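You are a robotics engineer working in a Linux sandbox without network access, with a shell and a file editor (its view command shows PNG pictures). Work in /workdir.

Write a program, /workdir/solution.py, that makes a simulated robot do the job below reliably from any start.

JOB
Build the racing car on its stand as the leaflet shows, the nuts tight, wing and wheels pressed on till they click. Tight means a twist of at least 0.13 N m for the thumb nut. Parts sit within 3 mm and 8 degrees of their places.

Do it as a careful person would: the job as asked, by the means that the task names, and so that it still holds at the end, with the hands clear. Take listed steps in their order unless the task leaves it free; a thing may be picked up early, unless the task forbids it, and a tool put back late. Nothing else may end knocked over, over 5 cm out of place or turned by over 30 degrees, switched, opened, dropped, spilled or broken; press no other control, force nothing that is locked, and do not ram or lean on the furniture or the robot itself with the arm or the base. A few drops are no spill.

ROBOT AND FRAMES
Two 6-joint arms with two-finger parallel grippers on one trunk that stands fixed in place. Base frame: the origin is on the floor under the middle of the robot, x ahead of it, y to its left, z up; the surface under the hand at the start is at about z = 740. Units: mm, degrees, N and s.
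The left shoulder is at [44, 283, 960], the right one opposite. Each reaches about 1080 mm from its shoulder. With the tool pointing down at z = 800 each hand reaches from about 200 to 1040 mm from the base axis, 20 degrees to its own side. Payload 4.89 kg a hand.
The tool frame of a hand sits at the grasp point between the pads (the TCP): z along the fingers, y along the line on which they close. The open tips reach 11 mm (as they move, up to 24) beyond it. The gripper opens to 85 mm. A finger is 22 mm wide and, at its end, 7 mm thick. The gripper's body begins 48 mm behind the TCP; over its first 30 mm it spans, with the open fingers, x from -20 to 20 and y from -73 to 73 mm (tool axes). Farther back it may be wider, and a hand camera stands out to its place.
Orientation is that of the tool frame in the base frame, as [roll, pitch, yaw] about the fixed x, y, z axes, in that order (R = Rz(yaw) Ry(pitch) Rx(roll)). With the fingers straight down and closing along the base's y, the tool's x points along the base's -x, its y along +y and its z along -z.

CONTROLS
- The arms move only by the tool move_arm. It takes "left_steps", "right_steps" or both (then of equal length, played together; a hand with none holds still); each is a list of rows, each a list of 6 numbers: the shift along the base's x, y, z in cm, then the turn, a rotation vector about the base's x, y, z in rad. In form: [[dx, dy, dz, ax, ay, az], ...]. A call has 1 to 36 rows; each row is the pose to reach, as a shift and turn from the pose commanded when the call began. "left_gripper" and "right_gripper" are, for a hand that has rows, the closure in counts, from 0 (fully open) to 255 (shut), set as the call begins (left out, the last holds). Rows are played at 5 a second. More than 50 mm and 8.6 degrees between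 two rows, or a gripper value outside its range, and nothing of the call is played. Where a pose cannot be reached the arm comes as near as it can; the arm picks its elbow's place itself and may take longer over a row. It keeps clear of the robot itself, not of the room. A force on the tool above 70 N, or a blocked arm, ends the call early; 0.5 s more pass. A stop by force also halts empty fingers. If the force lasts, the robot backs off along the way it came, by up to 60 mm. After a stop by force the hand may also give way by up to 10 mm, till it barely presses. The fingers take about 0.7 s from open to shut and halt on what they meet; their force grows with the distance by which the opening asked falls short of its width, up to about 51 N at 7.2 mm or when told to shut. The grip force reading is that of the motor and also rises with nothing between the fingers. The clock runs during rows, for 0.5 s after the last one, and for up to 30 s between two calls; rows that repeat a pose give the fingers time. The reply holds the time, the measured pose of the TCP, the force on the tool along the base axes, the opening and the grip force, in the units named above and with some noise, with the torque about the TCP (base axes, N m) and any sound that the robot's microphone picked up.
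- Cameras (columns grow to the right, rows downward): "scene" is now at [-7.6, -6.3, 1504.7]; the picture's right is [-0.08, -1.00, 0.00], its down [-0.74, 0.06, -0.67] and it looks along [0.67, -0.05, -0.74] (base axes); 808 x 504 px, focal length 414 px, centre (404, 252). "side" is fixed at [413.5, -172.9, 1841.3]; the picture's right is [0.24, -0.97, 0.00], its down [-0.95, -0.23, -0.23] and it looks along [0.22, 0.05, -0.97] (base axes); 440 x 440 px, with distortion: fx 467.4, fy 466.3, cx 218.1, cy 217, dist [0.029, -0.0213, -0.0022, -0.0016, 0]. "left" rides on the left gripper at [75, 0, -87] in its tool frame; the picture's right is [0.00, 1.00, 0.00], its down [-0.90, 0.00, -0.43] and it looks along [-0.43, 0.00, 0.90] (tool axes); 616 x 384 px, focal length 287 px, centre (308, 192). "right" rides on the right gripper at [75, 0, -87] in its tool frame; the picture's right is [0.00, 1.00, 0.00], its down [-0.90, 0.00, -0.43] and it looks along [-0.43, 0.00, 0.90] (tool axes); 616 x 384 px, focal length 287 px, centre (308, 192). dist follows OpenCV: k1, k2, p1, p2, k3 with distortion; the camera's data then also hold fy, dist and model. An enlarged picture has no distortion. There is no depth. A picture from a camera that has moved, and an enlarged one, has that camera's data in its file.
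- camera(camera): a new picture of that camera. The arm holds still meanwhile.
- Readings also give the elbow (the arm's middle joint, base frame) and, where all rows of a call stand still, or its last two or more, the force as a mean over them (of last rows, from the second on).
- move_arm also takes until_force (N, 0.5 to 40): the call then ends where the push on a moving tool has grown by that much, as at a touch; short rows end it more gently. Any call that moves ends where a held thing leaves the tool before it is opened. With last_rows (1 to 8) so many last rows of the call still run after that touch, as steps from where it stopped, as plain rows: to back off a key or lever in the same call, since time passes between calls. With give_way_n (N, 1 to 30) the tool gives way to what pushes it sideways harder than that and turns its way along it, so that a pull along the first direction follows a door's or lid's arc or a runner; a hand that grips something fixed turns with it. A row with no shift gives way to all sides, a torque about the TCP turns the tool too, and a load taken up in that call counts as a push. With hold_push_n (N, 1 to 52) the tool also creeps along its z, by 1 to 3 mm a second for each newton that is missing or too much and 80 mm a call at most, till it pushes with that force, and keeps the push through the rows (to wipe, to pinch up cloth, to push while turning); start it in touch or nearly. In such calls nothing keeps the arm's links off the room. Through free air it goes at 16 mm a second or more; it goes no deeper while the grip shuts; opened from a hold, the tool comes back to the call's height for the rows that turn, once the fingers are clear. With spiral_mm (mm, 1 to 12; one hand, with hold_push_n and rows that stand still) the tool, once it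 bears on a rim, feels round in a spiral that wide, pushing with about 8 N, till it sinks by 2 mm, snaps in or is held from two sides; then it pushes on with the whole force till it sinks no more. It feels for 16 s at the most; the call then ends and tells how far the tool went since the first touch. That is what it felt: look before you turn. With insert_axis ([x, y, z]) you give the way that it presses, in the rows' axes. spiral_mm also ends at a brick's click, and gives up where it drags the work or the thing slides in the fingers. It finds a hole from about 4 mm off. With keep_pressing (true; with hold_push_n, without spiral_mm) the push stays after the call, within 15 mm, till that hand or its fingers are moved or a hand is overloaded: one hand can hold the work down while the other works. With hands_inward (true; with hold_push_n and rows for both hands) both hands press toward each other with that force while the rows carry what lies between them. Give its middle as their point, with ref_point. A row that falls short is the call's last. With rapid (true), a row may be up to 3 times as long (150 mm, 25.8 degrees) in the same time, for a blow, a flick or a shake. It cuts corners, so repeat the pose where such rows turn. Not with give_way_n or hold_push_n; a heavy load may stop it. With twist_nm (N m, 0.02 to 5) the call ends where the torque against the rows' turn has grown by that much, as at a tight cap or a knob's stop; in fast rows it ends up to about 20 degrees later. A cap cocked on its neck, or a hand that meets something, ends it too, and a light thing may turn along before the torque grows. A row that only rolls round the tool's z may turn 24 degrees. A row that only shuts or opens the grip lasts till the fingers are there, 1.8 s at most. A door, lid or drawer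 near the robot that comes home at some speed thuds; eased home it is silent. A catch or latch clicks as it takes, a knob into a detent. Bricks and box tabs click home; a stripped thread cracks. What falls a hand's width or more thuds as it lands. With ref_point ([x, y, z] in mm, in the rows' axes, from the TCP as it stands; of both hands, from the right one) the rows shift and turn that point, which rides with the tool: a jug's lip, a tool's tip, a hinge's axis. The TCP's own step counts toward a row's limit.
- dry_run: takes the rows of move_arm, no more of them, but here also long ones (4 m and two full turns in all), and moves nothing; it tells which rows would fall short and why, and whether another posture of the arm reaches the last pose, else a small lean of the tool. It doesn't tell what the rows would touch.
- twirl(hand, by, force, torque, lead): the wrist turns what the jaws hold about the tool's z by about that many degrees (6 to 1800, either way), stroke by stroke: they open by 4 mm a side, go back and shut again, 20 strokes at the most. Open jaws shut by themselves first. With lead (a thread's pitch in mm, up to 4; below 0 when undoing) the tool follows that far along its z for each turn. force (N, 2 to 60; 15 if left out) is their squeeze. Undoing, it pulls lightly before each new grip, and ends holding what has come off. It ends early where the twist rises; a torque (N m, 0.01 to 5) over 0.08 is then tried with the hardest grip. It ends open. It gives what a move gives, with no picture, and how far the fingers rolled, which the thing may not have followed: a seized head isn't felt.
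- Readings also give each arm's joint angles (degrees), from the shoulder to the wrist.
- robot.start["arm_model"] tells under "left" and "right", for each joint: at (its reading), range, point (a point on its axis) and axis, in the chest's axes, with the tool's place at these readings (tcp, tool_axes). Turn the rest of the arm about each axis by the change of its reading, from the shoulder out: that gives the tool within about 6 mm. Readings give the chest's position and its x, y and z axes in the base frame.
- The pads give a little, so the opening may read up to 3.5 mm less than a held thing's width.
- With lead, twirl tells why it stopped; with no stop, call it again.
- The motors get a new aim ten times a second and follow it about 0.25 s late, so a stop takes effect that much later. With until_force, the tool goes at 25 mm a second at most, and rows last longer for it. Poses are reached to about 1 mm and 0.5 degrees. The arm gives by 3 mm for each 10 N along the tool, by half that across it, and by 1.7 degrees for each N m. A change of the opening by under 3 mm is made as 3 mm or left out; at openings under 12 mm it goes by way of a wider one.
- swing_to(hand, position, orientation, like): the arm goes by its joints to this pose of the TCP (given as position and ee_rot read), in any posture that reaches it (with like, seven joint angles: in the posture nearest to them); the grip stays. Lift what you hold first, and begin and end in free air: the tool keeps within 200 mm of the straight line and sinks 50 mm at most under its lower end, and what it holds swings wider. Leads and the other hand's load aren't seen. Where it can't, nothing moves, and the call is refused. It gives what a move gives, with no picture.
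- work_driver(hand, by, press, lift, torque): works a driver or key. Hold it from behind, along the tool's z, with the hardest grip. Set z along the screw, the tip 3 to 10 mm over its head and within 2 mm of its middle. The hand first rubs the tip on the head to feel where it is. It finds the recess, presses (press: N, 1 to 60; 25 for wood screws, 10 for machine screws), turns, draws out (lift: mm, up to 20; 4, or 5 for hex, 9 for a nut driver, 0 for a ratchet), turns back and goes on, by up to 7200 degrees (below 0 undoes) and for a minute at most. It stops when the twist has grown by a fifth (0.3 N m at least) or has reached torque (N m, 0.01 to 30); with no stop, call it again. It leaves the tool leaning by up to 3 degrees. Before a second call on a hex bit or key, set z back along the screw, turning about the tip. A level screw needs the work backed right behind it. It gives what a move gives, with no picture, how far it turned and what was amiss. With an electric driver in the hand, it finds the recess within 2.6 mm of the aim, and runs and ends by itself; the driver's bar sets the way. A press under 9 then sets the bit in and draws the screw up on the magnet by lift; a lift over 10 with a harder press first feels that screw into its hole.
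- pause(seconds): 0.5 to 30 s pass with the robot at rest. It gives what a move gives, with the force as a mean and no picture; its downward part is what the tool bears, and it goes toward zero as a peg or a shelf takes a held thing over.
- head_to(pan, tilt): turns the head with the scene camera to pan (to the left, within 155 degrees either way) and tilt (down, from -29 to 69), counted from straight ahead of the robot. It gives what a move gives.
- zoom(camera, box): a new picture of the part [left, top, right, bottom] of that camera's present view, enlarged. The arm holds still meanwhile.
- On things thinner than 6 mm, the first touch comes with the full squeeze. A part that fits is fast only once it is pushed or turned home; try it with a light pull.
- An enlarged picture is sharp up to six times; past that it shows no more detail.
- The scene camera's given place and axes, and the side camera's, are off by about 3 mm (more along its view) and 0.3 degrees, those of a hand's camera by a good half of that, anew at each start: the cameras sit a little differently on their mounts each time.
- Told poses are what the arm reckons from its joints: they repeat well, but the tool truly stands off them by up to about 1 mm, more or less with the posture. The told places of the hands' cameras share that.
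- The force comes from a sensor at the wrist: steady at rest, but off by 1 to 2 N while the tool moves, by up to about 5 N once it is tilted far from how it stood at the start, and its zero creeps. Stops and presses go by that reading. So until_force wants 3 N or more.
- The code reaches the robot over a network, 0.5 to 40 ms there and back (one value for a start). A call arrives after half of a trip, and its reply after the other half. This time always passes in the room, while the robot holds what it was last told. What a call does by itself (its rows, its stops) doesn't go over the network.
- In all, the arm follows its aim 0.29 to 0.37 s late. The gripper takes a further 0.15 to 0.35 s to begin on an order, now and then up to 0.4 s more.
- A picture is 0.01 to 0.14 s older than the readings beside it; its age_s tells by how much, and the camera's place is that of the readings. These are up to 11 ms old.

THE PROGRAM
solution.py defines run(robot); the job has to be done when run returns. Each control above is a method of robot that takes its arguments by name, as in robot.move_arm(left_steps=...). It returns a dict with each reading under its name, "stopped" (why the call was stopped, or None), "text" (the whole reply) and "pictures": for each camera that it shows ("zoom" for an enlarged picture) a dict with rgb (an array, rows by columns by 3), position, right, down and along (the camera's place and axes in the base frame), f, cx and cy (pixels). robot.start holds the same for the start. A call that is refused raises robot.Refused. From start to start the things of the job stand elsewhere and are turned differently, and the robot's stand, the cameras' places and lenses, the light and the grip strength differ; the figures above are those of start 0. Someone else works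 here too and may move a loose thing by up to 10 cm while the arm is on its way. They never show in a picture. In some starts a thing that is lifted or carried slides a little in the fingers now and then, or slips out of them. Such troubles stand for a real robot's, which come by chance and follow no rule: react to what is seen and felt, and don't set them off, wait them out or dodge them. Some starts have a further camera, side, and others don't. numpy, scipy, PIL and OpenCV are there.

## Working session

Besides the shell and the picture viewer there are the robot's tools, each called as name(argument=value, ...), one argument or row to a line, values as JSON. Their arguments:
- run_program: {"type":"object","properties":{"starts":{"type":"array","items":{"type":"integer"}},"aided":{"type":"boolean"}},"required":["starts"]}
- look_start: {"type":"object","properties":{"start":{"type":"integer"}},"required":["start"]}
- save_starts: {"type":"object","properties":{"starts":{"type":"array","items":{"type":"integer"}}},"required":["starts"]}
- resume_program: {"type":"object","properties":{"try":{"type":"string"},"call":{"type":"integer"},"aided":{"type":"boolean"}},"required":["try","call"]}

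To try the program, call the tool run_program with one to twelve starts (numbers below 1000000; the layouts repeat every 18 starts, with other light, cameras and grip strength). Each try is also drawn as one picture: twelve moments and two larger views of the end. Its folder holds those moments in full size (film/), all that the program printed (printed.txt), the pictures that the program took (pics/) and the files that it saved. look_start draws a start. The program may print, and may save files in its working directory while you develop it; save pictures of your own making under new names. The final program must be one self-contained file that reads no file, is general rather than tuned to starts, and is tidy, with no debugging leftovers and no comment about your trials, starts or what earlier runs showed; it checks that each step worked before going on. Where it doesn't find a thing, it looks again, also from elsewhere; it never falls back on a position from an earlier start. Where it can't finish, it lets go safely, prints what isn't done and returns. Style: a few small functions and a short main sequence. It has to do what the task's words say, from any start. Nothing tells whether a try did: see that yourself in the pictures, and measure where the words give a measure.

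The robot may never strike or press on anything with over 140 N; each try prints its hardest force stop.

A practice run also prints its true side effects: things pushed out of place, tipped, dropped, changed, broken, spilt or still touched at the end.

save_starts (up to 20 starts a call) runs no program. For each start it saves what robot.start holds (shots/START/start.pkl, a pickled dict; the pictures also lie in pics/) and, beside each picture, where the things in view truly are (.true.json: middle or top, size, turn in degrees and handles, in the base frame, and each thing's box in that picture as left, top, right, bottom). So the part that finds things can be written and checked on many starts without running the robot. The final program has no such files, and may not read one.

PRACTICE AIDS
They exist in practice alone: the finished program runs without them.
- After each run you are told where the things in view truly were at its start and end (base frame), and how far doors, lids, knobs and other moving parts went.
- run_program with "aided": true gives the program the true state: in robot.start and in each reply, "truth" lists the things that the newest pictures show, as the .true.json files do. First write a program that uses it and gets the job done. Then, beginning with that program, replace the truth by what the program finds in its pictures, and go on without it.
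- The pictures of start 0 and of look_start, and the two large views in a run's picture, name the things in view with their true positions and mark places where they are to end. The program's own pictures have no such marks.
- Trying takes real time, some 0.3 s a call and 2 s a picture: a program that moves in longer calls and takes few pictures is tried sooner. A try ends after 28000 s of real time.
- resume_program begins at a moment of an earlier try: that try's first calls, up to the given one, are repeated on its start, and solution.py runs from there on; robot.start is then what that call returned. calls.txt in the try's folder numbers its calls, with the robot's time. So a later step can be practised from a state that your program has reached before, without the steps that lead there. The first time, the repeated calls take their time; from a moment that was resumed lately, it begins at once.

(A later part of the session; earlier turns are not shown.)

```bash
cd /workdir && cat src/a_* src/b_* src/d_*
```

```text
"""Builds the racing car on its stand, step by step as its leaflet shows.

Poses are 4x4 matrices; units are mm, degrees and N. Every thing is modelled as a few convex solids. The same
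models serve to find things by colour, to measure their poses by their edges, and to keep the hands clear of them.
"""
from contextlib import suppress
from dataclasses import dataclass
from functools import cache, cached_property
from itertools import chain, islice, product

import cv2
import numpy as np
from scipy.spatial.transform import Rotation


# ---------------------------------------------------------------- poses and solids

def shift(x=0.0, y=0.0, z=0.0):
    pose = np.eye(4)
    pose[:3, 3] = x, y, z
    return pose


def turn(axes, angles):
    pose = np.eye(4)
    pose[:3, :3] = Rotation.from_euler(axes, angles, degrees=True).as_matrix()
    return pose


def nudge(step):
    """The pose of a shift and a rotation vector (rad)."""
    pose = shift(*step[:3])
    pose[:3, :3] = Rotation.from_rotvec(step[3:]).as_matrix()
    return pose


def inverse(pose):
    return np.linalg.inv(pose)


def apply(pose, points):
    return np.asarray(points, float) @ pose[:3, :3].T + pose[:3, 3]


def heading(pose):
    return np.degrees(np.arctan2(pose[1, 0], pose[0, 0]))


def gap(a, b):
    """The shift and the rotation vector that lead from pose a to pose b."""
    return b[:3, 3] - a[:3, 3], Rotation.from_matrix(b[:3, :3] @ a[:3, :3].T).as_rotvec()


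def apart(a, b):
    """The distance and the angle between two poses."""
    move, spin = gap(a, b)
    return np.linalg.norm(move), np.degrees(np.linalg.norm(spin))


def unit(vectors):
    return vectors / np.maximum(np.linalg.norm(vectors, axis=-1, keepdims=True), 1e-9)


class Solid:
    """A convex outline swept along an axis. With low == high it is a mark on a face that looks along `facing`."""

    def __init__(self, outline, low, high, axis="z", colour=None, edges=True, facing=1):
        outline = np.array(outline, float)
        self.outline = outline[cv2.convexHull(outline.astype(np.float32), returnPoints=False).ravel()]
        self.low, self.high = sorted((low, high))
        self.roll, self.colour, self.edges, self.facing = ("xyz".index(axis) + 1) % 3, colour, edges, facing
        sides = np.roll(self.outline, -1, 0) - self.outline
        self.lengths = np.linalg.norm(sides, axis=1)
        self.along = self.place(unit(sides), 0)
        self.outward = self.place(unit(sides[:, ::-1] * [1, -1]), 0)
        self.up = self.place(np.zeros((1, 2)), 1)[0]
        self.corners = np.vstack([self.place(self.outline, self.low), self.place(self.outline, self.high)])
        self.least, self.most = self.corners.min(0), self.corners.max(0)

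    def place(self, flat, height):
        return np.roll(np.c_[flat, np.broadcast_to(height, len(flat))], self.roll, axis=1)

    def beyond(self, other, eye):
        """Whether it lies on a side of another solid that is turned away from the eye."""
        return ((self.least > other.most - 0.01) & (eye < self.least)
                | (self.most < other.least + 0.01) & (eye > self.most)).any()

    def planes(self):
        normals = np.vstack([self.outward, self.up, -self.up])
        return np.c_[normals, (normals @ self.corners.T).max(1)]

    def edge_samples(self, spacing):
        """Rows of a point, the edge's direction, the normals of both faces, and whether the edge is sharp."""
        rows, flat = [], self.low == self.high
        ends = np.cumsum(self.lengths)
        count = max(int(ends[-1] / spacing), 12)
        for run in (np.arange(count) + 0.5) * ends[-1] / count:
            i = np.searchsorted(ends, run)
            foot = self.corners[i] + self.along[i] * (run - ends[i] + self.lengths[i])
            if flat:
                rows.append([*foot, *self.along[i], *self.up * self.facing, *self.up * self.facing, 1])
            else:
                rows.append([*foot, *self.along[i], *self.outward[i], *-self.up, 1])
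                rows.append([*foot + self.up * (self.high - self.low), *self.along[i], *self.outward[i], *self.up, 1])
        for i, rise in product(range(len(ends)), np.arange(spacing / 2, self.high - self.low, spacing)):
            a, b = self.outward[i - 1], self.outward[i]
            rows.append([*self.corners[i] + self.up * rise, *self.up, *a, *b, a @ b < 0.75])
        return rows


def rounded(u0, u1, v0, v1, radius, steps=4):
    arc = np.linspace(0, np.pi / 2, steps + 1)
    middles = ((u1 - radius, v1 - radius), (u0 + radius, v1 - radius), (u0 + radius, v0 + radius),
               (u1 - radius, v0 + radius))
    points = [(u + radius * np.cos(a + k * np.pi / 2), v + radius * np.sin(a + k * np.pi / 2))
              for k, (u, v) in enumerate(middles) for a in arc]
    return np.unique(np.round(points, 3), axis=0)


def box(x0, x1, y0, y1, z0, z1, colour=None, radius=0.0, **options):
    return Solid(rounded(*sorted((x0, x1)), *sorted((y0, y1)), radius), z0, z1, "z", colour, **options)


def rod(axis, u, v, radius, low, high, colour=None, **options):
    """A cylinder; u and v are the two coordinates that follow its axis in the order x, y, z."""
    outline = rounded(u - radius, u + radius, v - radius, v + radius, radius, 4 if radius < 6 else 7)
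    return Solid(outline, low, high, axis, colour, **options)


class Model:
    """The shape of a thing in its own frame; its main body comes first."""

    def __init__(self, *solids, spacing=1.5):
        self.solids, self.spacing = solids, spacing
        self.bodies = [s for s in solids if s.high > s.low]
        planes = [s.planes() for s in self.bodies]
        self.planes = np.vstack(planes).astype(np.float32)
        self.first = np.cumsum([0] + [len(p) for p in planes[:-1]])
        self.corners = np.vstack([s.corners for s in self.bodies])
        self.low, self.high = self.corners.min(0), self.corners.max(0)
        self.middle, self.reach = (self.low + self.high) / 2, np.linalg.norm(self.high - self.low) / 2

    @cached_property
    def edges(self):
        return np.array([row for s in self.solids if s.edges for row in s.edge_samples(self.spacing)])

    @cached_property
    def points(self):
        return np.vstack([self.corners[::2], [row[:3] for s in self.bodies for row in s.edge_samples(7)]])

    def distance(self, points):
        """How far points lie outside the model at least; below zero inside."""
        heights = points.astype(np.float32) @ self.planes[:, :3].T - self.planes[:, 3]
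        return np.maximum.reduceat(heights, self.first, axis=1).min(1)

    def hides(self, eye, points):
        """Which points lie behind the model as seen from the eye."""
        rays = (points - eye).astype(np.float32)
        slope = rays @ self.planes[:, :3].T + np.float32(1e-6)
        cross = (self.planes[:, 3] - 0.05 - self.planes[:, :3] @ eye).astype(np.float32) / slope
        enter = np.maximum.reduceat(np.where(slope < 0, cross, 0), self.first, axis=1)
        leave = np.minimum.reduceat(np.where(slope > 0, cross, 1), self.first, axis=1)
        return ((np.minimum(leave, 1) - enter) * np.linalg.norm(rays, axis=1)[:, None] > 0.3).any(1)


def collide(one, pose_one, other, pose_other, margin):
    """Whether two models come nearer to each other than the margin."""
    if np.linalg.norm(apply(pose_one, one.middle) - apply(pose_other, other.middle)) > one.reach + other.reach + margin:
        return False
    relative = inverse(pose_other) @ pose_one
    for source, target, pose in ((one, other, relative), (other, one, inverse(relative))):
        points = apply(pose, source.points)
        points = points[((points > target.low - margin) & (points < target.high + margin)).all(1)]
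        if len(points) and target.distance(points).min() < margin:
            return True
    return False


# ---------------------------------------------------------------- the kit

BOTH = (-1, 1)


def pocket(x, y, half_x, half_y, top):
    """A walled recess on the deck for a part of this half length and half width."""
    a, b = half_x + 0.45, half_y + 0.45
    rims = [box(x - a - w, x + a + w, y - b - w, y + b + w, z, z) for w, z in
            ((3.1, top), (3.1, 43), (0, 43), (0, top - 1.15))]
    ends = [box(x + s * (a + 0.1), x + s * (a + 3), y - b - 3, y + b + 3, 43, top - 1.15, edges=False) for s in BOTH]
    sides = [box(x - a, x + a, y + s * (b + 0.1), y + s * (b + 3), 43, top - 1.15, edges=False) for s in BOTH]
    return rims + ends + sides


def axle_unit(s):
    """Gearbox, tower, hubs, shock absorbers and axles at the front (-1) or the rear (1)."""
    solids = [box(s * 88.3, s * 111.4, -17.6, 17.6, 43, 67.4, "dark", 2),
              box(s * 91.1, s * 108.8, -49.8, 49.8, 43, 47.1, "dark", 1),
              box(s * 111.8, s * 114.3, -30.8, 30.8, 63.5, 87.4, "dark"),
              box(s * 97, s * 103, -47, 47, 53, 65, edges=False)]
    for t in BOTH:
        solids += [box(s * 93, s * 106.9, t * 46.5, t * 55.4, 44.1, 66.6, "dark", 2),
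                   box(s * 108, s * 111, t * 31, t * 52, 62, 67.4, edges=False),
                   rod("y", 55.9, s * 100, 3, t * 55.4, t * 70.5), rod("z", s * 100.1, t * 11, 1.65, 67.7, 67.7)]
    return solids


# The chassis's frame lies on the table under the middle of the stand, with x towards the car's rear.
STUDS = ((-73, 24), (45, 24))
CHASSIS = Model(
    box(-87.8, 87.8, -45.6, 45.6, 40, 43, "dark", 3), box(-136.7, -87.8, -22.8, 22.8, 40, 43, "dark", 2),
    box(87.8, 114, -22.8, 22.8, 40, 43, edges=False), box(114.2, 129.8, -29, 29, 86.5, 89.8, "dark", 1),
    *pocket(-14, 24, 48, 17, 49.8), *pocket(-56, -25, 17, 8, 49.8), *pocket(-12, -25, 15, 11, 49.8),
    *pocket(28, -25, 15, 13, 49.8), *pocket(70, 0, 13, 22, 55.8), *axle_unit(-1), *axle_unit(1),
    rod("z", 69, -37, 6.45, 43, 58.6), *[rod("z", x, y, 4.1, 43, 64.9) for x, y in STUDS],
    *[rod("z", x, y, 1.95, 64.9, 76) for x, y in STUDS], *[rod("z", 124, s * 22, 2.75, 89.8, 100) for s in BOTH],
    *[rod("z", -128, s * 15, 2.75, 43, 66) for s in BOTH], spacing=2.5)
STAND = Model(box(-60.4, 60.4, -48, 48, 0, 8), box(-47, 47, -36, 36, 8, 40), box(-35, 35, -54.5, 54.5, 28, 42.5))
LEAFLET = Model(Solid([(0, 180), (265, 325), (265, 327), (0, 374)], -210, 210, "y", "white"), spacing=8)
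RACK = Model(box(-38, 38, -24, 42, -36, -22))
BLOCK = Model(rod("z", 0, 0, 27, -8, 2), rod("z", 0, 0, 9, 2, 14))

# A part's frame has the chassis's axes once the part is in place.
CONTROLLER = Model(box(-14.95, 14.95, -12.9, 12.9, 0, 14, "dark", 1.5),
                   *[box(-13.65, 13.65, k * 3.84 - 0.9, k * 3.84 + 0.9, 14, 22.75, "red") for k in range(-3, 4)])
RECEIVER = Model(box(-14.85, 14.85, -10.85, 10.85, 0, 18.45, "yellow", 1.5),
                 box(8.5, 13.6, -8.55, 8.55, 18.75, 18.75, "dark"), box(-12, 5.1, -8.55, 8.55, 18.5, 18.5, "white"))
SERVO = Model(box(-16.95, 16.95, -7.9, 7.9, 0, 27.5, "purple", 1.5), rod("z", -8, 0, 5.3, 27.5, 31, "dark"),
              box(-22.9, -2.9, -3.1, 3.1, 31, 33.3, "white", 2.8))
MOTOR = Model(rod("y", 13, 0, 13.05, -13.8, 13.8, "green"), rod("y", 13, 0, 4.2, -22, 22),
              *[rod("y", 13, 0, 12.9, s * 13.8, s * 20.65, "metal") for s in BOTH])
BATTERY = Model(box(-47.8, 47.8, -16.85, 16.85, 0, 21.9, "white", 2),
                *[box(s * 7.4, s * 36.6, -16.95, 16.95, 1.5, 22, "blue") for s in BOTH])
STRAP = Model(box(-66, 66, -8, 8, 0, 3.2, "orange", 3), box(-21.8, 21.8, -5.8, 5.8, 3.2, 14.5, "orange", 1.5),
              *[rod("z", s * 59, 0, 2.55, 3.2, 3.2) for s in BOTH])
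NUT = Model(rod("z", 0, 0, 9.45, 2.9, 12.9, "yellow"), rod("z", 0, 0, 6, 0, 2.9, edges=False),
            rod("z", 0, 0, 2.2, 12.95, 12.95, "dark"), spacing=1.0)
AERIAL = Model(rod("z", 0, 0, 3, 0, 16), rod("z", 0, 0, 4.9, 16, 34, "dark"),
               rod("z", 0, 0, 1.9, 34, 112, "pink"), rod("z", 0, 0, 2.5, 112, 120, "dark"))
WING = Model(box(-17, 15, -52, 52, 0, 4, "white"), box(-14.8, 14.7, -4.85, 4.85, 4, 16, "white", 1),
             Solid([(0, 15), (4, 15), (12, 27.6), (9, 27.6)], -52, 52, "y", "white"),
             *[Solid([(0, -17), (7.2, -17), (20.1, 6.1), (20.1, 29), (0, 29)], s * 52, s * 55, "y", "red")
               for s in BOTH], *[rod("z", 0, s * 22, 3.1, 4, 4) for s in BOTH])
BUMPER = Model(box(-10, 10, -46, 46, 0, 16.35, "grey", 9), *[rod("z", 0, s * 15, 3.2, 16.4, 16.4) for s in BOTH])
WHEEL = Model(rod("y", 0, 0, 27.7, -10.3, 10.3, "dark"), rod("y", 0, 0, 25.9, -11.9, 11.9, "dark"),
              rod("y", 0, 0, 18.9, -11.95, -11.95, "yellow", facing=-1), rod("y", 0, 0, 18.9, 11.95, 11.95, "dark"))


# ---------------------------------------------------------------- the gripper

WIDEST = 85.2
CAMERA = shift(75, 0, -87) @ turn("zy", (90, -25.5))
# The camera's case, the plug and the wrist, with room to spare.
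BULK = Model(box(40, 102, -24, 24, -125, -76), box(-58, -30, -21, 21, -127, -77), rod("z", 0, 0, 44, -305, -96))


def tip(opening):
    """How far the finger tips reach beyond the tool's origin."""
    return np.sqrt(57.5 ** 2 - (opening / 2 - 5.5) ** 2) - 33


@cache
def gripper(opening):
    inner, end, shut = opening / 2, tip(opening), 1 - opening / WIDEST
    knuckle = (70 - 8 * shut ** 2, -92 + 25 * shut)
    solids = [Solid([(-20, -48), (20, -48), (43, -80), (43, -100), (-43, -100), (-43, -80)], -20, 20, "x"),
              rod("z", 0, 0, 38, -205, -98), box(-54, -30, -17, 17, -123, -81), box(30, 70, -6, 6, -127, -100)]
    for s in BOTH:
        links = [(inner, end - 38), (inner + 13, end - 37), (inner + 31, end - 44), (knuckle[0] + 1, knuckle[1] + 4),
                 (knuckle[0] - 5, knuckle[1] - 5), (14, -86), (8, -80)]
        solids += [box(-11, 11, s * inner, s * (inner + 7.5), end - 37.5, end),
                   box(-7.5, 7.5, s * (inner + 7), s * (inner + 13.5), end - 40, end - 6),
                   Solid([(s * y, z) for y, z in links], -17, 17, "x")]
    return Model(*solids)


def pads(opening):
    """The edges of both finger tips that the hand's camera sees."""
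    inner, end = opening / 2, tip(opening)
    face = [(end - 37.5, -11), (end - 37.5, 11), *rounded(end - 20, end, -11, 11, 3.6)]
    return Model(*[Solid(face, s * inner, s * (inner + 1.45), "y") for s in BOTH],
                 *[Solid(rounded(*sorted((s * (inner + 1.45), s * (inner + 6.65))), end - 37.45, end - 3.6, 0), 11, 11, "x")
                   for s in BOTH], spacing=0.7)


# ---------------------------------------------------------------- the arms

DOWN = turn("y", 180)


class Trouble(Exception):
    """A step did not go as planned."""


class Hopeless(Exception):
    """The job cannot be finished."""


def posture(sign, tool):
    """The centres of the wrist's housings and its roll angle at a pose of the tool, or None out of reach."""
    shoulder, wrist = np.array([60, 420 * sign, 960]), apply(tool, (0, 0, -242))
    way = wrist - shoulder
    if np.hypot(*way[:2]) < 220:
        return None
    swing = np.arctan2(way[1], way[0]) + sign * np.arcsin(134 / np.hypot(*way[:2]))
    across = np.array([-np.sin(swing), np.cos(swing), 0])
    x, y, z = tool[:3, 2]
    link = np.array([-z * across[1], z * across[0], x * across[1] - y * across[0]])
    housing = wrist - 100 * unit(link)
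    forearm = housing + 134 * sign * across
    roll = np.degrees(np.arctan2(link @ tool[:3, 1], -link @ tool[:3, 0]))
    if np.linalg.norm(link) < 0.45 or abs(roll) > 171 or not 230 < np.linalg.norm(forearm - shoulder) < 800:
        return None
    return np.array([wrist, housing, forearm]), roll


def straight(sign, start, goal, step):
    """Poses on the line to the goal, with the wrist rolling the way that its range allows; None out of reach."""
    relative = Rotation.from_matrix(start[:3, :3].T @ goal[:3, :3])
    quat = relative.as_quat(canonical=True)
    twist = 2 * np.arctan2(quat[2], quat[3])
    swing = (relative * Rotation.from_rotvec((0, 0, -twist))).as_rotvec()
    move = goal[:3, 3] - start[:3, 3]
    for roll in (twist, twist - np.copysign(2 * np.pi, twist)):
        count = int(max(np.linalg.norm(move) / step, np.hypot(np.linalg.norm(swing), roll) / 0.14)) + 1
        poses = [shift(*move * k) @ start @ nudge([0, 0, 0, *swing * k]) @ nudge([0, 0, 0, 0, 0, roll * k])
                 for k in np.arange(1, count + 1) / count]
        postures = [posture(sign, pose) for pose in poses]
        before = posture(sign, start)
        if all(postures) and np.abs(np.diff([p[1] for p in [before or postures[0], *postures]])).max() < 90:
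            return poses
    return None


def play(robot, paths, opening=None, **options):
    """Moves hands through poses that lie a row apart; returns the last reply."""
    for first in range(0, max(map(len, paths.values())), 36):
        for hand, poses in paths.items():
            steps = [gap(hand.aim, pose) for pose in poses[first:first + 36]]
            options[hand.side + "_steps"] = [np.r_[move / 10, spin].tolist() for move, spin in steps]
            if opening is not None:
                options[hand.side + "_gripper"] = int(round(255 * np.clip(1 - opening / WIDEST, 0, 1)))
        reply = robot.move_arm(**options)
        for hand, poses in paths.items():
            hand.aim = poses[first:first + 36][-1]
            hand.read(reply)
        if reply["stopped"]:
            break
    return reply


class Hand:
    """One arm with its gripper and camera.

    `aim` is the commanded pose of the tool and `pose` the measured one. While it has a `load`, `hold` is the tool's
    pose in the frame of that thing. From among things, `way_out` is the free pose to draw back to.
    """

    def __init__(self, robot, side):
        self.robot, self.side, self.sign = robot, side, 1 if side == "left" else -1
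        self.camera, self.mount = Camera(robot, side), CAMERA
        self.load = self.hold = self.width = self.way_out = self.idle_force = None
        self.clicked = False
        self.read(robot.start)
        self.aim = self.pose

    def read(self, reply):
        self.pose = shift(*reply[self.side + "_position"]) @ turn("xyz", reply[self.side + "_ee_rot"])
        self.opening = reply[self.side + "_opening"]
        self.force = np.array(reply.get(self.side + "_mean force", reply[self.side + "_contact_force"]))
        self.clicked |= any(sound in str(reply.get("heard")) for sound in ("snap", "click"))
        if reply.get("stopped"):
            self.aim = self.pose

    def holds(self):
        return self.width - min(7, self.width / 2) < self.opening < self.width + 3

    def check_load(self, reply):
        if self.load and ("left the tool" in (reply["stopped"] or "") or not self.holds()):
            raise Trouble(f"the {self.load.kind.name} slipped out of the fingers")

    def follow(self, poses, opening=None):
        """Moves through poses in free air, and corrects the last one if need be."""
        for _ in range(2):
            reply = play(self.robot, {self: poses + poses[-1:]}, opening)
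            self.check_load(reply)
            distance, angle = apart(self.pose, poses[-1])
            if reply["stopped"] or distance > 3 and np.linalg.norm(self.force) > 9:
                raise Trouble(f"the {self.side} arm met something")
            if distance < 3 and angle < 2:
                return
            self.aim = self.pose
            poses = self.line(poses[-1], 10)
        raise Trouble(f"the {self.side} arm did not arrive")

    def line(self, goal, step):
        poses = straight(self.sign, self.aim, goal, step)
        if poses is None:
            raise Trouble(f"the {self.side} arm cannot reach that far")
        return poses

    def move(self, goal, step=20):
        self.follow(self.line(goal, step))

    def feel(self, goal, force, step):
        """Moves gently to the goal; returns whether it touched something on the way."""
        start, way = self.aim, unit(gap(self.aim, goal)[0])
        reply = play(self.robot, {self: self.line(goal, step)}, until_force=force)
        self.check_load(reply)
        if "on the row's line" in (reply["stopped"] or ""):
            self.aim = shift(*way * (way @ gap(start, self.pose)[0])) @ start
        return bool(reply["stopped"])

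    def bring(self, goal):
        """Moves the load to a pose near by, and works off what the joints' friction leaves undone."""
        self.move(goal @ self.hold, 5)
        for _ in range(3):
            miss = gap(self.carried().pose, goal)[0]
            if np.linalg.norm(miss) < 0.3:
                return
            self.move(shift(*miss) @ self.aim)

    def grip(self, opening):
        play(self.robot, {self: [self.aim] * 5}, opening)

    def draw_back(self):
        if self.way_out is not None:
            self.move(self.way_out)
            self.way_out = None

    def look(self, *frames):
        """Lets the arm settle and takes a view for each frame of points, a whole picture for None."""
        self.read(self.robot.pause(seconds=0.5))
        if max(apart(self.aim, self.pose)) > 1.2:
            self.aim = self.pose
        return [self.camera.snap(self.pose @ self.mount, points) for points in frames]

    def calibrate(self):
        """Finds how the camera sits on its mount from where it sees the finger tips."""
        sights = []
        for opening in (12, 40, 85):
            self.grip(opening)
            view, = self.look(apply(self.pose, np.vstack([pads(85).corners, pads(12).corners])))
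            sights.append((view, pads(self.opening), self.pose, False))
        self.mount = self.mount @ align(sights, self.pose, (0,) * 6, (2, 2, 3, 0.12, 0.15, 0.15))[1]

    def carried(self):
        return Thing(self.load.kind, self.pose @ inverse(self.hold))

    def shapes(self):
        carried = [(self.load.kind.model, self.carried().pose)] if self.load else []
        return [(gripper(round(self.opening)), self.pose), *carried]
```

```bash
cd /workdir && cat src/h_*
```

```text
# ---------------------------------------------------------------- taking and putting

def lies_as_known(bench, hand, thing):
    """Takes a last look before a grasp and corrects the thing's pose; False if it has moved or gone."""
    kind = thing.kind
    view, = hand.look(around(thing.middle, kind.model.reach + 15))
    view = view.behind(bench.blockers(thing))
    if len(view.visible(kind.model, thing.pose)) < 0.4 * len(view.behind([]).visible(kind.model, thing.pose)):
        return True
    score, pose = verdict(view, kind.model, kind.colour, thing.pose)
    distance, angle = apart(pose, thing.pose)
    if score < 0.94 * kind.plain or distance > 3.5 or angle > 6:
        return False
    thing.pose = pose
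    return True


def pick(bench, thing, grasp):
    """Takes a thing and draws it clear."""
    hand, planned = grasp.hand, thing.pose
    bench.handled.add(thing.kind)
    travel(bench, hand, grasp.way_out, grasp.width + 8)
    thing.sure = lies_as_known(bench, hand, thing)
    if not thing.sure:
        raise Trouble(f"the {thing.kind.name} is no longer where it was")
    motion = thing.pose @ inverse(planned)
    hand.way_out, hand.width = motion @ grasp.way_out, grasp.width
    hand.move(hand.way_out)
    blocked = hand.feel(motion @ grasp.tool, 6, 4)
    if not blocked:
        hand.grip(0)
    if blocked or not hand.holds():
        thing.sure = False
        hand.grip(grasp.width + 8)
        raise Trouble(f"the fingers missed the {thing.kind.name}")
    bench.fixtures += thing.holder()
    bench.loose = [other for other in bench.loose if other is not thing]
    hand.load, hand.hold = thing, grasp.hold @ shift(*(inverse(motion @ grasp.tool) @ hand.pose)[:3, 3] * (1, 0, 1))
    hand.draw_back()


def let_go(bench, hand):
    """Opens the fingers a little and draws them back."""
    hand.load.pose, opening = hand.carried().pose, max(hand.opening, hand.width + 4)
    leave = way_out(hand, hand.aim, opening, bench.obstacles(hand))
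    hand.load, hand.way_out = None, shift(z=55) @ hand.aim if leave is None else leave
    hand.grip(opening)
    hand.draw_back()


def put_down(bench, hand, goal):
    """Stands the hand's load on the table."""
    thing = hand.load
    travel(bench, hand, shift(z=30) @ goal @ hand.hold)
    sight_load(hand, hand.look(None))
    hand.way_out = hand.aim
    hand.move(shift(z=5) @ goal @ hand.hold)
    hand.feel(shift(z=-1.5) @ goal @ hand.hold, 3, 1)
    bench.leave(thing)
    let_go(bench, hand)
    thing.pose = goal


def plan_move(bench, thing):
    """A grasp that takes a thing to a free spot on the table, the right way up or nearer to that; or None."""
    kind = thing.kind
    rests = sorted((rest for rest, _ in kind.rests[bool(kind.holder):]), key=kind.tumbled)
    better = [rest for rest in rests if kind.tumbled(rest) < kind.tumbled(thing.pose) - 30]
    ways = [way for rest in better for way in (rest, *kind.leaning(rest))]
    same = max(rests, key=lambda rest: max((rest @ twin)[2, :3] @ thing.pose[2, :3] for twin in kind.twins))
    goals = chain(free_spots(bench, kind, ways, 16) if ways else [], free_spots(bench, kind, [same], 32))
    return plan_grasp(bench, thing, goals, [hand for hand in bench.hands if not hand.load])


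def set_aside(bench, thing):
    """Moves a thing to a free spot; returns False if it cannot be got at."""
    for hand in bench.hands:
        park(bench, hand)
    grasp = plan_move(bench, thing)
    if grasp:
        pick(bench, thing, grasp)
        put_down(bench, grasp.hand, grasp.goal)
    return bool(grasp)


def fetch(bench, kind, seat):
    """Takes a part in a grip with which it can go into its seat; returns the hand and the seat, turned to suit."""
    hands = [hand for hand in bench.hands if not hand.load and (kind is not wheel or hand.sign * seat[1, 3] > 0)]
    for _ in range(4):
        inspect(bench)
        if not any(thing.kind is kind for thing in bench.loose):
            search(bench, kind)
        things = sorted((thing for thing in bench.loose if thing.kind is kind),
                        key=lambda thing: thing.middle[1] * hands[0].sign * -1)
        for thing in things:
            if grasp := plan_grasp(bench, thing, [bench.place(kind, seat)], hands, seated=True):
                pick(bench, thing, grasp)
                return grasp.hand, inverse(bench.car.pose) @ grasp.goal
        neighbours = [other for other in bench.loose if other not in things and not other.holder()
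                      and collide(other.kind.model, other.pose, kind.model, things[0].pose, 45)]
        if not any(set_aside(bench, thing) for thing in (*things, *neighbours)):
            break
    raise Trouble(f"the {kind.name} cannot be got at")


def off_seat(bench, hand, seat):
    """How far the hand's load stands out of its seat, and its offset to the side."""
    kind = hand.load.kind
    offset = (inverse(bench.place(kind, seat)) @ hand.carried().pose)[:3, 3]
    return -offset @ kind.inward, offset - offset @ kind.inward * np.array(kind.inward)


def insert(bench, hand, seat):
    """Leads the hand's load into its seat. Where it meets the rim, it feels round the spot at which it got deepest."""
    kind = hand.load.kind
    way, across = bench.place(kind, seat)[:3, :3] @ kind.inward, np.linalg.svd([kind.inward])[2][1:].T
    travel(bench, hand, outward(kind, bench.place(kind, seat), kind.travel + 12) @ hand.hold)
    hand.way_out = hand.aim
    centre, least, misses = np.zeros(3), kind.travel, 0
    for _ in range(30):
        sight_car(bench, hand, None, around(hand.carried().middle, kind.model.reach + 12))
        hand.idle_force = hand.force
        aside = centre + 0.35 * np.sqrt(misses) * across @ (np.cos(2.4 * misses), np.sin(2.4 * misses))
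        hand.bring(outward(kind, bench.place(kind, seat), kind.travel + 2.5) @ shift(*aside))
        hand.feel(shift(*way * (off_seat(bench, hand, seat)[0] - kind.short + 0.3)) @ hand.aim, kind.push, 1)
        left, aside = off_seat(bench, hand, seat)
        if left < kind.short + 2:
            return
        centre, least, misses = (aside, left, 0) if left < least - 0.4 else (centre, least, misses + 1)
        hand.move(shift(*way * (left - kind.travel - 8)) @ hand.aim, 4)
    raise Trouble(f"the {kind.name} does not go in")


# ---------------------------------------------------------------- fastening

def screw_down(bench, hand, seat):
    """Turns the nut that the hand holds down its stud; returns whether it got tight."""
    upright, rolled = shift(z=1.5) @ bench.car.pose @ seat @ hand.hold, 0
    for _ in range(9):
        reply = bench.robot.twirl(hand=hand.side, by=720, force=15, torque=0.22, lead=0.7)
        hand.read(reply)
        hand.aim, rolled = hand.pose, rolled + reply["fingers rolled"]
        if reply["stopped"] and "twist" not in reply["stopped"]:
            break
        if reply["stopped"] and rolled > 1400:
            return True
        play(bench.robot, {hand: [upright] * 2})
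    return False


def brace(bench, helper, kind, seat):
    """Sets a hand's shut fingers against the car where they take up a push on this seat; returns the way they push.

    For the wing that is the front gearbox; for a wheel, the other end of its axle or the wheel on that.
    """
    side = helper.sign
    if kind is wing:
        way, spot = -UP, shift(-97, 0, 67.4) @ turn("x", -22 * side) @ DOWN @ shift(0, -7.5 * side, -tip(0))
    else:
        way, reach = -side * bench.car.pose[:3, 1], 80.7 if bench.occupied(shift(y=-2 * seat[1, 3]) @ seat) else 71.3
        spot = shift(seat[0, 3], side * reach, 56) @ turn("zx", (-90 * side, -15 * side))
        spot = spot @ DOWN @ shift(11, 0, 5 - tip(0))
    near = shift(*-6 * way) @ bench.car.pose @ spot
    travel(bench, helper, shift(z=50) @ near, 0)
    helper.way_out = helper.aim
    if helper.feel(near, 5, 4):
        raise Trouble(f"the {helper.side} hand met something beside the car")
    helper.look()
    helper.idle_force = helper.force
    helper.feel(shift(*5.5 * way) @ near, 3, 1)
    return way


def push_with(bench, ways, force):
    """Moves both hands by as much as their arms give, so that each pushes along its way with this force alone."""
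    paths = {}
    for hand, way in ways.items():
        lacking, along = force * way + hand.force - hand.idle_force, hand.aim[:3, 2]
        step = 0.15 * (lacking + along * (along @ lacking))
        paths[hand] = [shift(*step - way * max(step @ way - 2, 0)) @ hand.aim] * 3
    play(bench.robot, paths)


def press_home(bench, hand, seat):
    """Presses the hand's load on till it clicks, while the other hand pushes as hard to keep the car in its place."""
    kind, helper = hand.load.kind, bench.other(hand)
    ways = {hand: (bench.car.pose @ seat)[:3, :3] @ kind.inward, helper: brace(bench, helper, kind, seat)}
    helper.clicked, starts = False, {each: each.pose for each in ways}
    for force in (4, 4, 5, *range(6, 58, 3)):
        push_with(bench, ways, force)
        strayed = any(apart(each.pose, starts[each])[0] > 9 for each in ways)
        if helper.clicked or strayed:
            break
    home = helper.clicked or not strayed and off_seat(bench, hand, seat)[0] < 2
    for share in (1, 0.7, 0.4, 0.1, 0):
        push_with(bench, ways, share * force * (not strayed))
    helper.aim = shift(*-6 * ways[helper]) @ helper.aim
    play(bench.robot, {helper: [helper.aim] * 2})
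    if not home:
        raise Trouble(f"the {kind.name} does not click home")


def sits(bench, kind, seat, hand=None):
    """Whether a part is seen in its seat, from where the hand is or else from the best viewpoint."""
    thing, first_look = Thing(kind, bench.car.pose @ seat), hand is not None
    if not first_look:
        hand, tool = viewpoint(bench, thing)
        travel(bench, hand, tool, WIDEST)
    view = sight_car(bench, hand, None, around(thing.middle, kind.model.reach + 15))[1]
    view = view.behind(shape for shape in bench.blockers() if shape[0] is not kind.model)
    score, pose = verdict(view, kind.model, kind.colour, bench.car.pose @ seat, (0.5, 0.5, 3, 3, 3, 2))
    distance, angle = apart(pose, bench.car.pose @ seat)
    good = score > (0.4 if first_look else 0.3) and distance < 3 and angle < 6
    return good or first_look and sits(bench, kind, seat)


def fit(bench, kind, seat):
    """Does one step of the leaflet, as far as it is still to do, and checks it."""
    hand, tight = None, True
    if not bench.occupied(seat):
        hand, seat = fetch(bench, kind, seat)
        insert(bench, hand, seat)
        if kind.snaps:
            press_home(bench, hand, seat)
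        if kind is nut:
            tight = screw_down(bench, hand, seat)
        bench.fitted.append((kind, seat))
        let_go(bench, hand)
        bench.other(hand).draw_back()
    if not sits(bench, *bench.fitted[-1], hand):
        bench.fitted.pop()
        raise Trouble(f"the {kind.name} does not sit in its place")
    if not tight:
        raise Hopeless("the thumb nut does not get tight")


def straighten(bench):
    """Slides the car by its strap's rib back to where it stood, if the work has shifted it."""
    hand, hold = bench.hands[1], shift(-14, 24, 71 + tip(11.6)) @ DOWN
    for _ in range(4):
        travel(bench, hand, shift(z=60) @ bench.car.pose @ hold, 22)
        sight_car(bench, hand, None)
        back = shift(*(bench.stand - bench.car.pose)[:2, 3])
        if np.linalg.norm(back[:3, 3]) < 1.2:
            return
        hand.way_out = hand.aim
        if not hand.feel(bench.car.pose @ hold, 5, 4):
            hand.grip(0)
            hand.move(back @ hand.aim, 1)
            bench.car.pose, hand.way_out = back @ bench.car.pose, back @ hand.way_out
            hand.grip(22)
        hand.draw_back()


def recover(bench):
    """After a mishap, brings both hands clear and empty."""
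    for hand in bench.hands:
        if hand.load and not hand.holds():
            hand.load.pose = shift(*(hand.carried().middle - hand.load.middle)[:2]) @ hand.load.pose
            bench.leave(hand.load)
            hand.load = None
        elif hand.load:
            bench.tried.append((hand.load.kind, hand))
    for hand in sorted(bench.hands, key=lambda hand: hand.load is not None):
        hand.draw_back()
        if hand.load:
            kind = hand.load.kind
            spots = free_spots(bench, kind, [rest for rest, _ in kind.rests[bool(kind.holder):]], 16)
            goals = (arrival(hand, kind, hand.hold, hand.width, spot, bench.obstacles(hand), False) for spot in spots)
            goal = next((goal for goal in goals if goal is not None), None)
            if goal is None:
                raise Trouble(f"there is no room to put the {kind.name} down")
            put_down(bench, hand, goal)


def persist(bench, job, *details):
    """Does a job, and after a mishap tidies up and begins it again."""
    for attempt in range(8):
        try:
            if attempt:
                recover(bench)
            return job(bench, *details)
        except (Trouble, bench.robot.Refused) as trouble:
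            reason = str(trouble)
            print(f"Setback: {reason}.")
    raise Hopeless(reason)


def crowding(bench):
    """The loose things under the car's place or right beside it."""
    return [thing for thing in bench.loose
            if collide(thing.kind.model, thing.pose, CHASSIS, shift(z=-40) @ bench.stand, 20)]


def clear_stand(bench):
    """Finds all parts, and lifts the chassis off if some lie so far under it that no hand gets at them."""
    inspect(bench)
    if bench.car.holder():
        complete = any(take_stock(bench, views) for views in chain([head_views(bench)], islice(sweep(bench), 4)))
        for hand in bench.hands:
            park(bench, hand)
        if complete and all(plan_move(bench, thing) for thing in crowding(bench)):
            return
        if not set_aside(bench, bench.car):
            raise Trouble("the chassis cannot be lifted")
    take_stock(bench, head_views(bench))
    while any(set_aside(bench, thing) for thing in crowding(bench)):
        inspect(bench)


def seat_chassis(bench):
    """Puts the chassis on its stand, unless it is there."""
    inspect(bench)
    (x, y, z), spin = gap(bench.stand, bench.car.pose)
    if abs(x) < 5 and np.hypot(y, z) < 2 and np.degrees(np.linalg.norm(spin)) < 1.5:
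        return
    grasp = plan_grasp(bench, bench.car, [bench.stand], bench.hands, seated=True)
    if not grasp:
        raise Trouble("the chassis cannot be got at")
    pick(bench, bench.car, grasp)
    insert(bench, grasp.hand, np.eye(4))
    let_go(bench, grasp.hand)
    sight_car(bench, grasp.hand, None)


def stand_back(bench):
    recover(bench)
    for hand in bench.hands:
        park(bench, hand)


def run(robot):
    bench, steps = Bench(robot), list(STEPS)
    try:
        persist(bench, find_car)
        persist(bench, clear_stand)
        persist(bench, seat_chassis)
        while steps:
            persist(bench, fit, *steps[0])
            steps.pop(0)
        persist(bench, straighten)
        print("The car is built.")
    except Hopeless as reason:
        print(f"Stopped because {reason}. Not done: {', '.join(kind.name for kind, _ in steps) or 'centring the car'}.")
    with suppress(Hopeless):
        persist(bench, stand_back)
```

```bash
cd /workdir && cat src/e_* src/f_*
```

```text
# ---------------------------------------------------------------- the parts and their places

ONE_WAY = [np.eye(4)]
TWO_WAYS = [np.eye(4), turn("z", 180)]
UP = np.array([0.0, 0.0, 1.0])


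SIDES, ENDS, BACK = (("x", 90), ("x", -90)), (("y", 90), ("y", -90)), (("x", 180),)


def any_way(axis):
    return [turn(axis, angle) for angle in range(0, 360, 15)]


@dataclass(eq=False)
class Kind:
    """A sort of part."""
    name: str
    model: Model
    colour: str             # the colour by which it is spotted
    twins: list             # turns that make no difference to it
    grips: list             # points to grip, each with the axis along which the fingers close and the width there
    tumbles: tuple          # turns from its usual way to lie to the other ones
    travel: float           # how far it slides into its place
    short: float = 0.0      # how much of that is left to do once it has been led in
    push: float = 3.0       # the force with which it is led in; more would tip the car or twist it in the fingers
    snaps: bool = False     # whether it is pressed home from there before it is let go
    inward: tuple = (0, 0, -1)
    plain: float = 0.5      # the score from which it counts as plainly seen
    count: int = 1
    holder: Model = None    # what it stands in until it is taken

    def on_table(self, turned):
        return shift(z=-apply(turned, self.model.corners)[:, 2].min()) @ turned

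    @cached_property
    def rests(self):
        """Its ways to lie, the usual one first, each as a pose over the table and the yaw after which it repeats."""
        poses = [shift(z=-(self.holder or self.model).low[2]), *(self.on_table(turn(*way)) for way in self.tumbles)]
        return [(pose, 360 // sum((pose @ twin)[2, :3] @ pose[2, :3] > 0.99 for twin in self.twins)) for pose in poses]

    def tumbled(self, pose):
        """By how many degrees a pose is off the usual way to lie."""
        return min(np.degrees(np.arccos(np.clip((pose @ twin)[2, 2], -1, 1))) for twin in self.twins)

    def leaning(self, rest):
        """Poses on an edge, just over the table, from which it falls into a rest."""
        corners, middle = apply(rest, self.model.corners), apply(rest, self.model.middle)
        foot = corners[corners[:, 2] < 1] - middle
        for angle, yaw in product((30, 45, 60), range(0, 360, 90)):
            leant = turn("zy", (yaw, angle))
            if apply(leant, foot)[:, 0].max() > 0.2 * np.linalg.norm(apply(leant, foot)[:, ::2], axis=1).max():
                yield shift(z=4) @ self.on_table(leant @ rest)

    @cached_property
    def holds(self):
        """The ways to hold it: the tool's pose in its frame, the width there, and how poor a hold that is."""
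        holds = []
        for rank, (point, axis, width) in enumerate(self.grips):
            for lean, roll, aside, depth in product(range(0, 360, 15), (0, 180), (0, -7, 7), (9, 6, 3.5, 1, -1.5)):
                facing = turn("x", 90 * (axis == "z")) @ turn("zyz", (roll, 180 + lean, 90 * (axis == "x")))
                hold = shift(*point) @ facing @ shift(aside, 0, depth - tip(width))
                covers = depth + (6 - abs(aside) / 2) * abs(np.sin(np.radians(2 * lean))) >= 3.5
                if covers and not collide(self.model, np.eye(4), gripper(round(width + 4)), hold, 1.2):
                    holds.append((hold, width, 2 * (9 - depth) + 2 * abs(aside) + rank))
        return holds


@dataclass(eq=False)
class Thing:
    """A part with its pose. It is `sure` once a hand has seen it there from near by."""
    kind: Kind
    pose: np.ndarray
    sure: bool = False

    @property
    def middle(self):
        return apply(self.pose, self.kind.model.middle)

    def holder(self):
        stands = self.kind.holder and abs(self.pose[2, 3] + self.kind.holder.low[2] - TABLE) < 2.5
        return [(self.kind.holder, self.pose)] if stands else []


chassis = Kind("chassis", CHASSIS, "dark", ONE_WAY, [((-12, -3.5, 48), "y", 20.1)], (("x", 0),), 3,
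               plain=0.35, holder=STAND)
controller = Kind("controller", CONTROLLER, "red", TWO_WAYS, [((0, 0, 13), "y", 25.8), ((0, 0, 13), "x", 29.9)],
                  (SIDES[0], ENDS[0], *BACK), 7, push=5.5)
receiver = Kind("receiver", RECEIVER, "yellow", ONE_WAY, [((0, 0, 12.5), "y", 21.7), ((0, 0, 12.5), "x", 29.7)],
                SIDES + ENDS + BACK, 7, push=5.5)
servo = Kind("servo", SERVO, "purple", ONE_WAY,
             [((0, 0, 19), "y", 15.8), ((0, 0, 16), "x", 33.9), ((0, 0, 8), "x", 33.9)],
             (*SIDES, ("y", 90), ("y", -79)), 7, push=5)
motor = Kind("motor", MOTOR, "green", TWO_WAYS,
             [((0, 0, 21.5), "y", 44), *[((0, y, 13), "x", 26.1) for y in (0, -8, 8)]], SIDES[:1], 11.5)
battery = Kind("battery", BATTERY, "blue", TWO_WAYS,
               [*[((x, 0, 15), "y", 33.8) for x in (0, -28, 28)], ((0, 10, 11), "z", 22)], (SIDES[0], ENDS[0]), 7,
               push=5.5)
strap = Kind("strap", STRAP, "orange", TWO_WAYS,
             [*[((x, 0, 11.5), "y", 11.6) for x in (0, -12, 12)], ((0, 0, 1.6), "y", 16), ((0, 3, 7.25), "z", 14.5)],
             (("x", 101), *BACK), 11, push=4.5)
nut = Kind("thumb nut", NUT, "yellow", any_way("z"), [((0, 0, 7), "y", 18.9)], (SIDES[0], *BACK), 8,
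           short=3.7, push=4, count=2)
aerial = Kind("aerial", AERIAL, "pink", any_way("z"), [((0, 0, 104), "y", 4.4), ((0, 0, 27), "y", 9.8)],
              (("x", 91.5),), 16, plain=0.35, holder=BLOCK)
wing = Kind("wing", WING, "white", ONE_WAY, [((0, 0, 12.5), "y", 9.7)], SIDES + ENDS[:1] + BACK, 10.2,
            short=2, snaps=True)
bumper = Kind("bumper", BUMPER, "grey", TWO_WAYS,
              [*[((0, y, 13), "x", 20) for y in (0, -36.5, 36.5)], ((4, 0, 8.2), "z", 16.4)], ENDS[:1], 23, short=16.5)
wheel = Kind("wheel", WHEEL, "dark", any_way("y"), [((0, 0, 0), "x", 55.4)], (("x", 0), *SIDES), 15,
             short=4, push=5, snaps=True, inward=(0, 1, 0), count=4, holder=RACK)
# The easiest to tell come first, so that what they cover is not taken for one of the others.
KINDS = (wheel, battery, strap, wing, servo, motor, controller, aerial, receiver, nut, bumper)

# The leaflet's steps, with the seats in the chassis's frame.
STEPS = [(controller, shift(28, -25, 43)), (receiver, shift(-12, -25, 43)), (servo, shift(-56, -25, 43)),
         (motor, shift(70, 0, 44.5)), (battery, shift(-14, 24, 43)), (strap, shift(-14, 24, 65)),
         *[(nut, shift(x, y, 68.2)) for x, y in STUDS],
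         (aerial, shift(69, -37, 43)), (wing, shift(124, 0, 89.8)), (bumper, shift(-128, 0, 43)),
         *[(wheel, shift(x, s * 67.4, 56) @ turn("z", 90 + s * 90)) for x in (100, -100) for s in BOTH]]


# ---------------------------------------------------------------- the bench and the ways over it

class Bench:
    """All that is known of the work place."""

    def __init__(self, robot):
        self.robot, self.head = robot, Camera(robot, "scene")
        self.hands = Hand(robot, "left"), Hand(robot, "right")
        self.eye = None                     # the pose of the head's camera
        self.car = self.stand = None        # the chassis, and its pose when it is in its place
        self.fixtures = []                  # models and poses of what stays where it is
        self.loose, self.refuted = [], []   # parts on the table; sightings that were wrong
        self.fitted = []                    # kinds and seats of the parts on the car
        self.handled = set()                # the kinds of which a part may have tumbled
        self.tried = []                     # kinds and hands of the attempts that have gone wrong

    def other(self, hand):
        return self.hands[hand is self.hands[0]]

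    def place(self, kind, seat):
        return (self.stand if kind is chassis else self.car.pose) @ seat

    def leave(self, thing):
        """Notes that a thing has left a hand; it has to be looked at again before it is taken."""
        thing.sure = False
        if thing is not self.car:
            self.loose.append(thing)

    def occupied(self, seat):
        return any(apart(seat, taken)[0] < 1 for _, taken in self.fitted)

    def shapes(self, without=None):
        """The models and poses of everything but the hands, what they hold, and one thing."""
        held = [without, *(hand.load for hand in self.hands)]
        things = [thing for thing in (self.car, *self.loose) if thing and thing not in held]
        return (self.fixtures + [(thing.kind.model, thing.pose) for thing in things]
                + [shape for thing in self.loose for shape in thing.holder()]
                + [(kind.model, self.car.pose @ seat) for kind, seat in self.fitted])

    def blockers(self, without=None):
        """What may hide a thing from a camera."""
        shapes = [shape for shape in self.shapes(without) if shape[0] not in (RACK, BLOCK)]
        return shapes + [shape for hand in self.hands for shape in hand.shapes()]

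    def obstacles(self, hand, without=None):
        """What a hand must keep clear of. The other hand counts if it is at work; otherwise it makes room."""
        other = self.other(hand)
        busy = other.load or other.way_out is not None
        return self.shapes(without) + ([*other.shapes(), (BULK, other.pose)] if busy else [])

    def missing(self, kind):
        known = [thing.kind for thing in (*self.loose, *(hand.load for hand in self.hands)) if thing]
        return kind.count - (known + [fitted for fitted, _ in self.fitted]).count(kind)


def free(hand, tool, opening, obstacles, margin, carried=None):
    """Whether a hand can be at a pose; `carried` is the model of its load and the tool's pose in that model's frame."""
    joints = posture(hand.sign, tool)
    moving = [(gripper(round(opening)), tool), (BULK, tool)]
    if joints is None or joints[0][:, 2].min() < TABLE + 75:
        return False
    if min(apply(pose, model.corners)[:, 2].min() for model, pose in moving) < TABLE + 1.5:
        return False
    if carried:
        moving.append((carried[0], tool @ inverse(carried[1])))
    for model, pose in obstacles:
        if any(collide(*shape, model, pose, margin) for shape in moving):
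            return False
        if model.reach > 55 and model.distance(apply(inverse(pose), joints[0])).min() < 62:
            return False
    return True


def free_line(hand, start, goal, opening, obstacles, margin, carried=None):
    poses = straight(hand.sign, start, goal, 10 + 2 * margin)
    return poses is not None and all(free(hand, pose, opening, obstacles, margin, carried) for pose in poses)


def strain(hand, tool):
    """How awkward a pose is for an arm; upright, near and with the wrist in mid range is easiest."""
    joints = posture(hand.sign, tool) if tool[2, 2] < -0.45 else None
    if joints is None:
        return np.inf
    stretch = np.linalg.norm(joints[0][2] - (60, 420 * hand.sign, 960))
    return np.degrees(np.arccos(min(-tool[2, 2], 1))) + 0.03 * abs(joints[1]) + 0.03 * stretch


def route(bench, hand, goal, opening):
    """Poses that lead up, across and down to the goal, clear of everything."""
    carried = (hand.load.kind.model, hand.hold) if hand.load else None
    obstacles, width = bench.obstacles(hand), hand.opening if hand.load else opening

    def raised(tool, height):
        shapes = [(gripper(0), tool), (BULK, tool), *([(carried[0], tool @ inverse(carried[1]))] if carried else [])]
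        return shift(z=max(0, TABLE + height - min(apply(pose, model.corners)[:, 2].min() for model, pose in shapes))) @ tool

    beside = [shift(x, y * hand.sign) @ goal for x, y in ((-20, 150), (-20, -150), (-200, 0))]
    detours = [], *([pose] for pose in beside), [shift(520, 150 * hand.sign, TABLE + 330) @ DOWN]
    for detour, height in product(detours, (70, 105, 140, 180, 230, 300)):
        corners = [hand.aim, *(raised(pose, height) for pose in (hand.aim, *detour, goal)), goal]
        legs = list(zip(corners, corners[1:], [1, *[12] * (len(detour) + 1), 1]))
        legs = [leg for leg in legs if max(apart(*leg[:2])) > 0.01]
        if all(free_line(hand, start, end, width, obstacles, margin, carried) for start, end, margin in legs):
            return [pose for start, end, _ in legs for pose in straight(hand.sign, start, end, 45) + [end]] or [goal]
    raise Trouble(f"the {hand.side} arm finds no free way")


def park(bench, hand):
    """Takes an idle hand out of the other's way and out of the head's view."""
    home = shift(400, 520 * hand.sign, TABLE + 360) @ DOWN
    if not hand.load and hand.way_out is None and apart(hand.aim, home)[0] > 20:
        hand.follow(route(bench, hand, home, hand.opening))


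def travel(bench, hand, goal, opening=None):
    park(bench, bench.other(hand))
    hand.draw_back()
    hand.follow(route(bench, hand, goal, max(hand.opening, opening or 0)), opening)


@dataclass
class Grasp:
    """A way to take a thing and to put it down again."""
    hand: Hand
    hold: np.ndarray        # the tool's pose in the thing's frame
    width: float
    tool: np.ndarray        # the tool's pose as it grips
    way_out: np.ndarray     # its pose before and after that
    goal: np.ndarray        # the thing's pose at the end


def way_out(hand, tool, opening, obstacles, carried=None):
    """A free pose that lies a straight move away from a pose among things, or None."""
    level = unit(tool[:3, 2] * (-1, -1, 0))
    for way in (UP, -tool[:3, 2], level + 0.12 * UP)[:1 if tool[2, 2] < -0.99 else 3]:
        goal = shift(*55 * way) @ tool
        if free_line(hand, tool, goal, opening, obstacles, 1.5, carried):
            return goal
    return None


def outward(kind, pose, distance):
    """The pose of a part that stands this far out of its place."""
    return pose @ shift(*-distance * np.array(kind.inward))


def arrival(hand, kind, hold, width, goal, obstacles, seated):
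    """The goal, turned as suits the arm, if a part so held can be brought there and let go; otherwise None."""
    for pose in sorted((goal @ twin for twin in kind.twins), key=lambda pose: strain(hand, pose @ hold)):
        end, hover = pose @ hold, shift(z=30) @ pose @ hold
        if strain(hand, end) == np.inf or seated and kind is nut and np.abs(hold[:2, 2:]).max() > 0.01:
            break
        if seated:
            end = outward(kind, pose, 0 if kind.snaps else kind.short) @ hold
            hover = outward(kind, pose, kind.travel + 12) @ hold
        if (free(hand, end, width + 4, obstacles, 1.5) and way_out(hand, end, width + 4, obstacles) is not None
                and free_line(hand, hover, shift(z=30) @ hover, width, obstacles, 1.5, (kind.model, hold))):
            return pose
    return None


def plan_grasp(bench, thing, goals, hands, seated=False):
    """The easiest grasp with which a thing gets to the first of the goals that can be had, or None."""
    kind, options = thing.kind, []
    for hand, (index, (hold, _, poorness)), twin in product(hands, enumerate(kind.holds), kind.twins):
        tool = thing.pose @ twin @ hold
        options.append((poorness + strain(hand, tool) + 25 * bench.tried.count((kind, hand)), hand, index, tool))
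    options = sorted((option for option in options if option[0] < np.inf), key=lambda option: option[0])
    obstacles = {hand: bench.obstacles(hand, thing) for hand in hands}

    @cache
    def exit_pose(rank):
        _, hand, index, tool = options[rank]
        hold, width, _ = kind.holds[index]
        # A thing that stands in a holder touches it and still lifts off freely.
        others = [shape for shape in obstacles[hand] if shape[0] is not kind.holder]
        if free(hand, tool, width + 8, obstacles[hand], 2) and free(hand, tool, width, [], 0):
            return way_out(hand, tool, width + 8, others, (kind.model, hold))
        return None

    for wish in goals:
        best, least, endings = None, np.inf, {}
        for rank, (cost, hand, index, tool) in enumerate(options):
            hold, width, _ = kind.holds[index]
            if cost + 20 >= least or not seated and exit_pose(rank) is None:
                continue
            if (hand, index) not in endings:
                endings[hand, index] = arrival(hand, kind, hold, width, wish, obstacles[hand], seated)
            goal = endings[hand, index]
            if goal is not None and cost + strain(hand, goal @ hold) < least and exit_pose(rank) is not None:
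                best, least = Grasp(hand, hold, width, tool, exit_pose(rank), goal), cost + strain(hand, goal @ hold)
        if best:
            return best
    return None


def viewpoint(bench, thing):
    """The hand and the pose of its tool from which a thing shows best."""
    model, options = thing.kind.model, []
    points, shapes = apply(thing.pose, model.points[::len(model.points) // 40 + 1]), bench.shapes(thing)
    hands = [hand for hand in bench.hands if not hand.load and hand.way_out is None]
    for yaw, lean in product(range(0, 360, 30), (10, -5, -20, -35)):
        tool = turn("yz", (lean, yaw)) @ DOWN
        eye = thing.middle - (tool @ CAMERA)[:3, 2] * (190 + model.reach)
        tool = shift(*eye - (tool @ CAMERA)[:3, 3]) @ tool
        hidden = np.any([shape.hides(apply(inverse(pose), eye), apply(inverse(pose), points)) for shape, pose in shapes
                         if shape not in (RACK, BLOCK)], axis=0)
        # Only a slanting look at one of a wheel's faces tells which way round it stands.
        edge_on = max(0, 0.45 - abs((tool @ CAMERA)[:3, 2] @ thing.pose[:3, 1])) if thing.kind is wheel else 0
        options += [(strain(hand, tool) + 150 * (hidden.mean() + edge_on) + 0.05 * apart(hand.aim, tool)[1], hand, tool)
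                    for hand in hands]
    for cost, hand, tool in sorted(options, key=lambda option: option[0]):
        if cost < np.inf and free_line(hand, tool, shift(z=40) @ tool, WIDEST, bench.obstacles(hand), 15):
            return hand, tool
    raise Trouble(f"no hand can get a look at the {thing.kind.name}")
```

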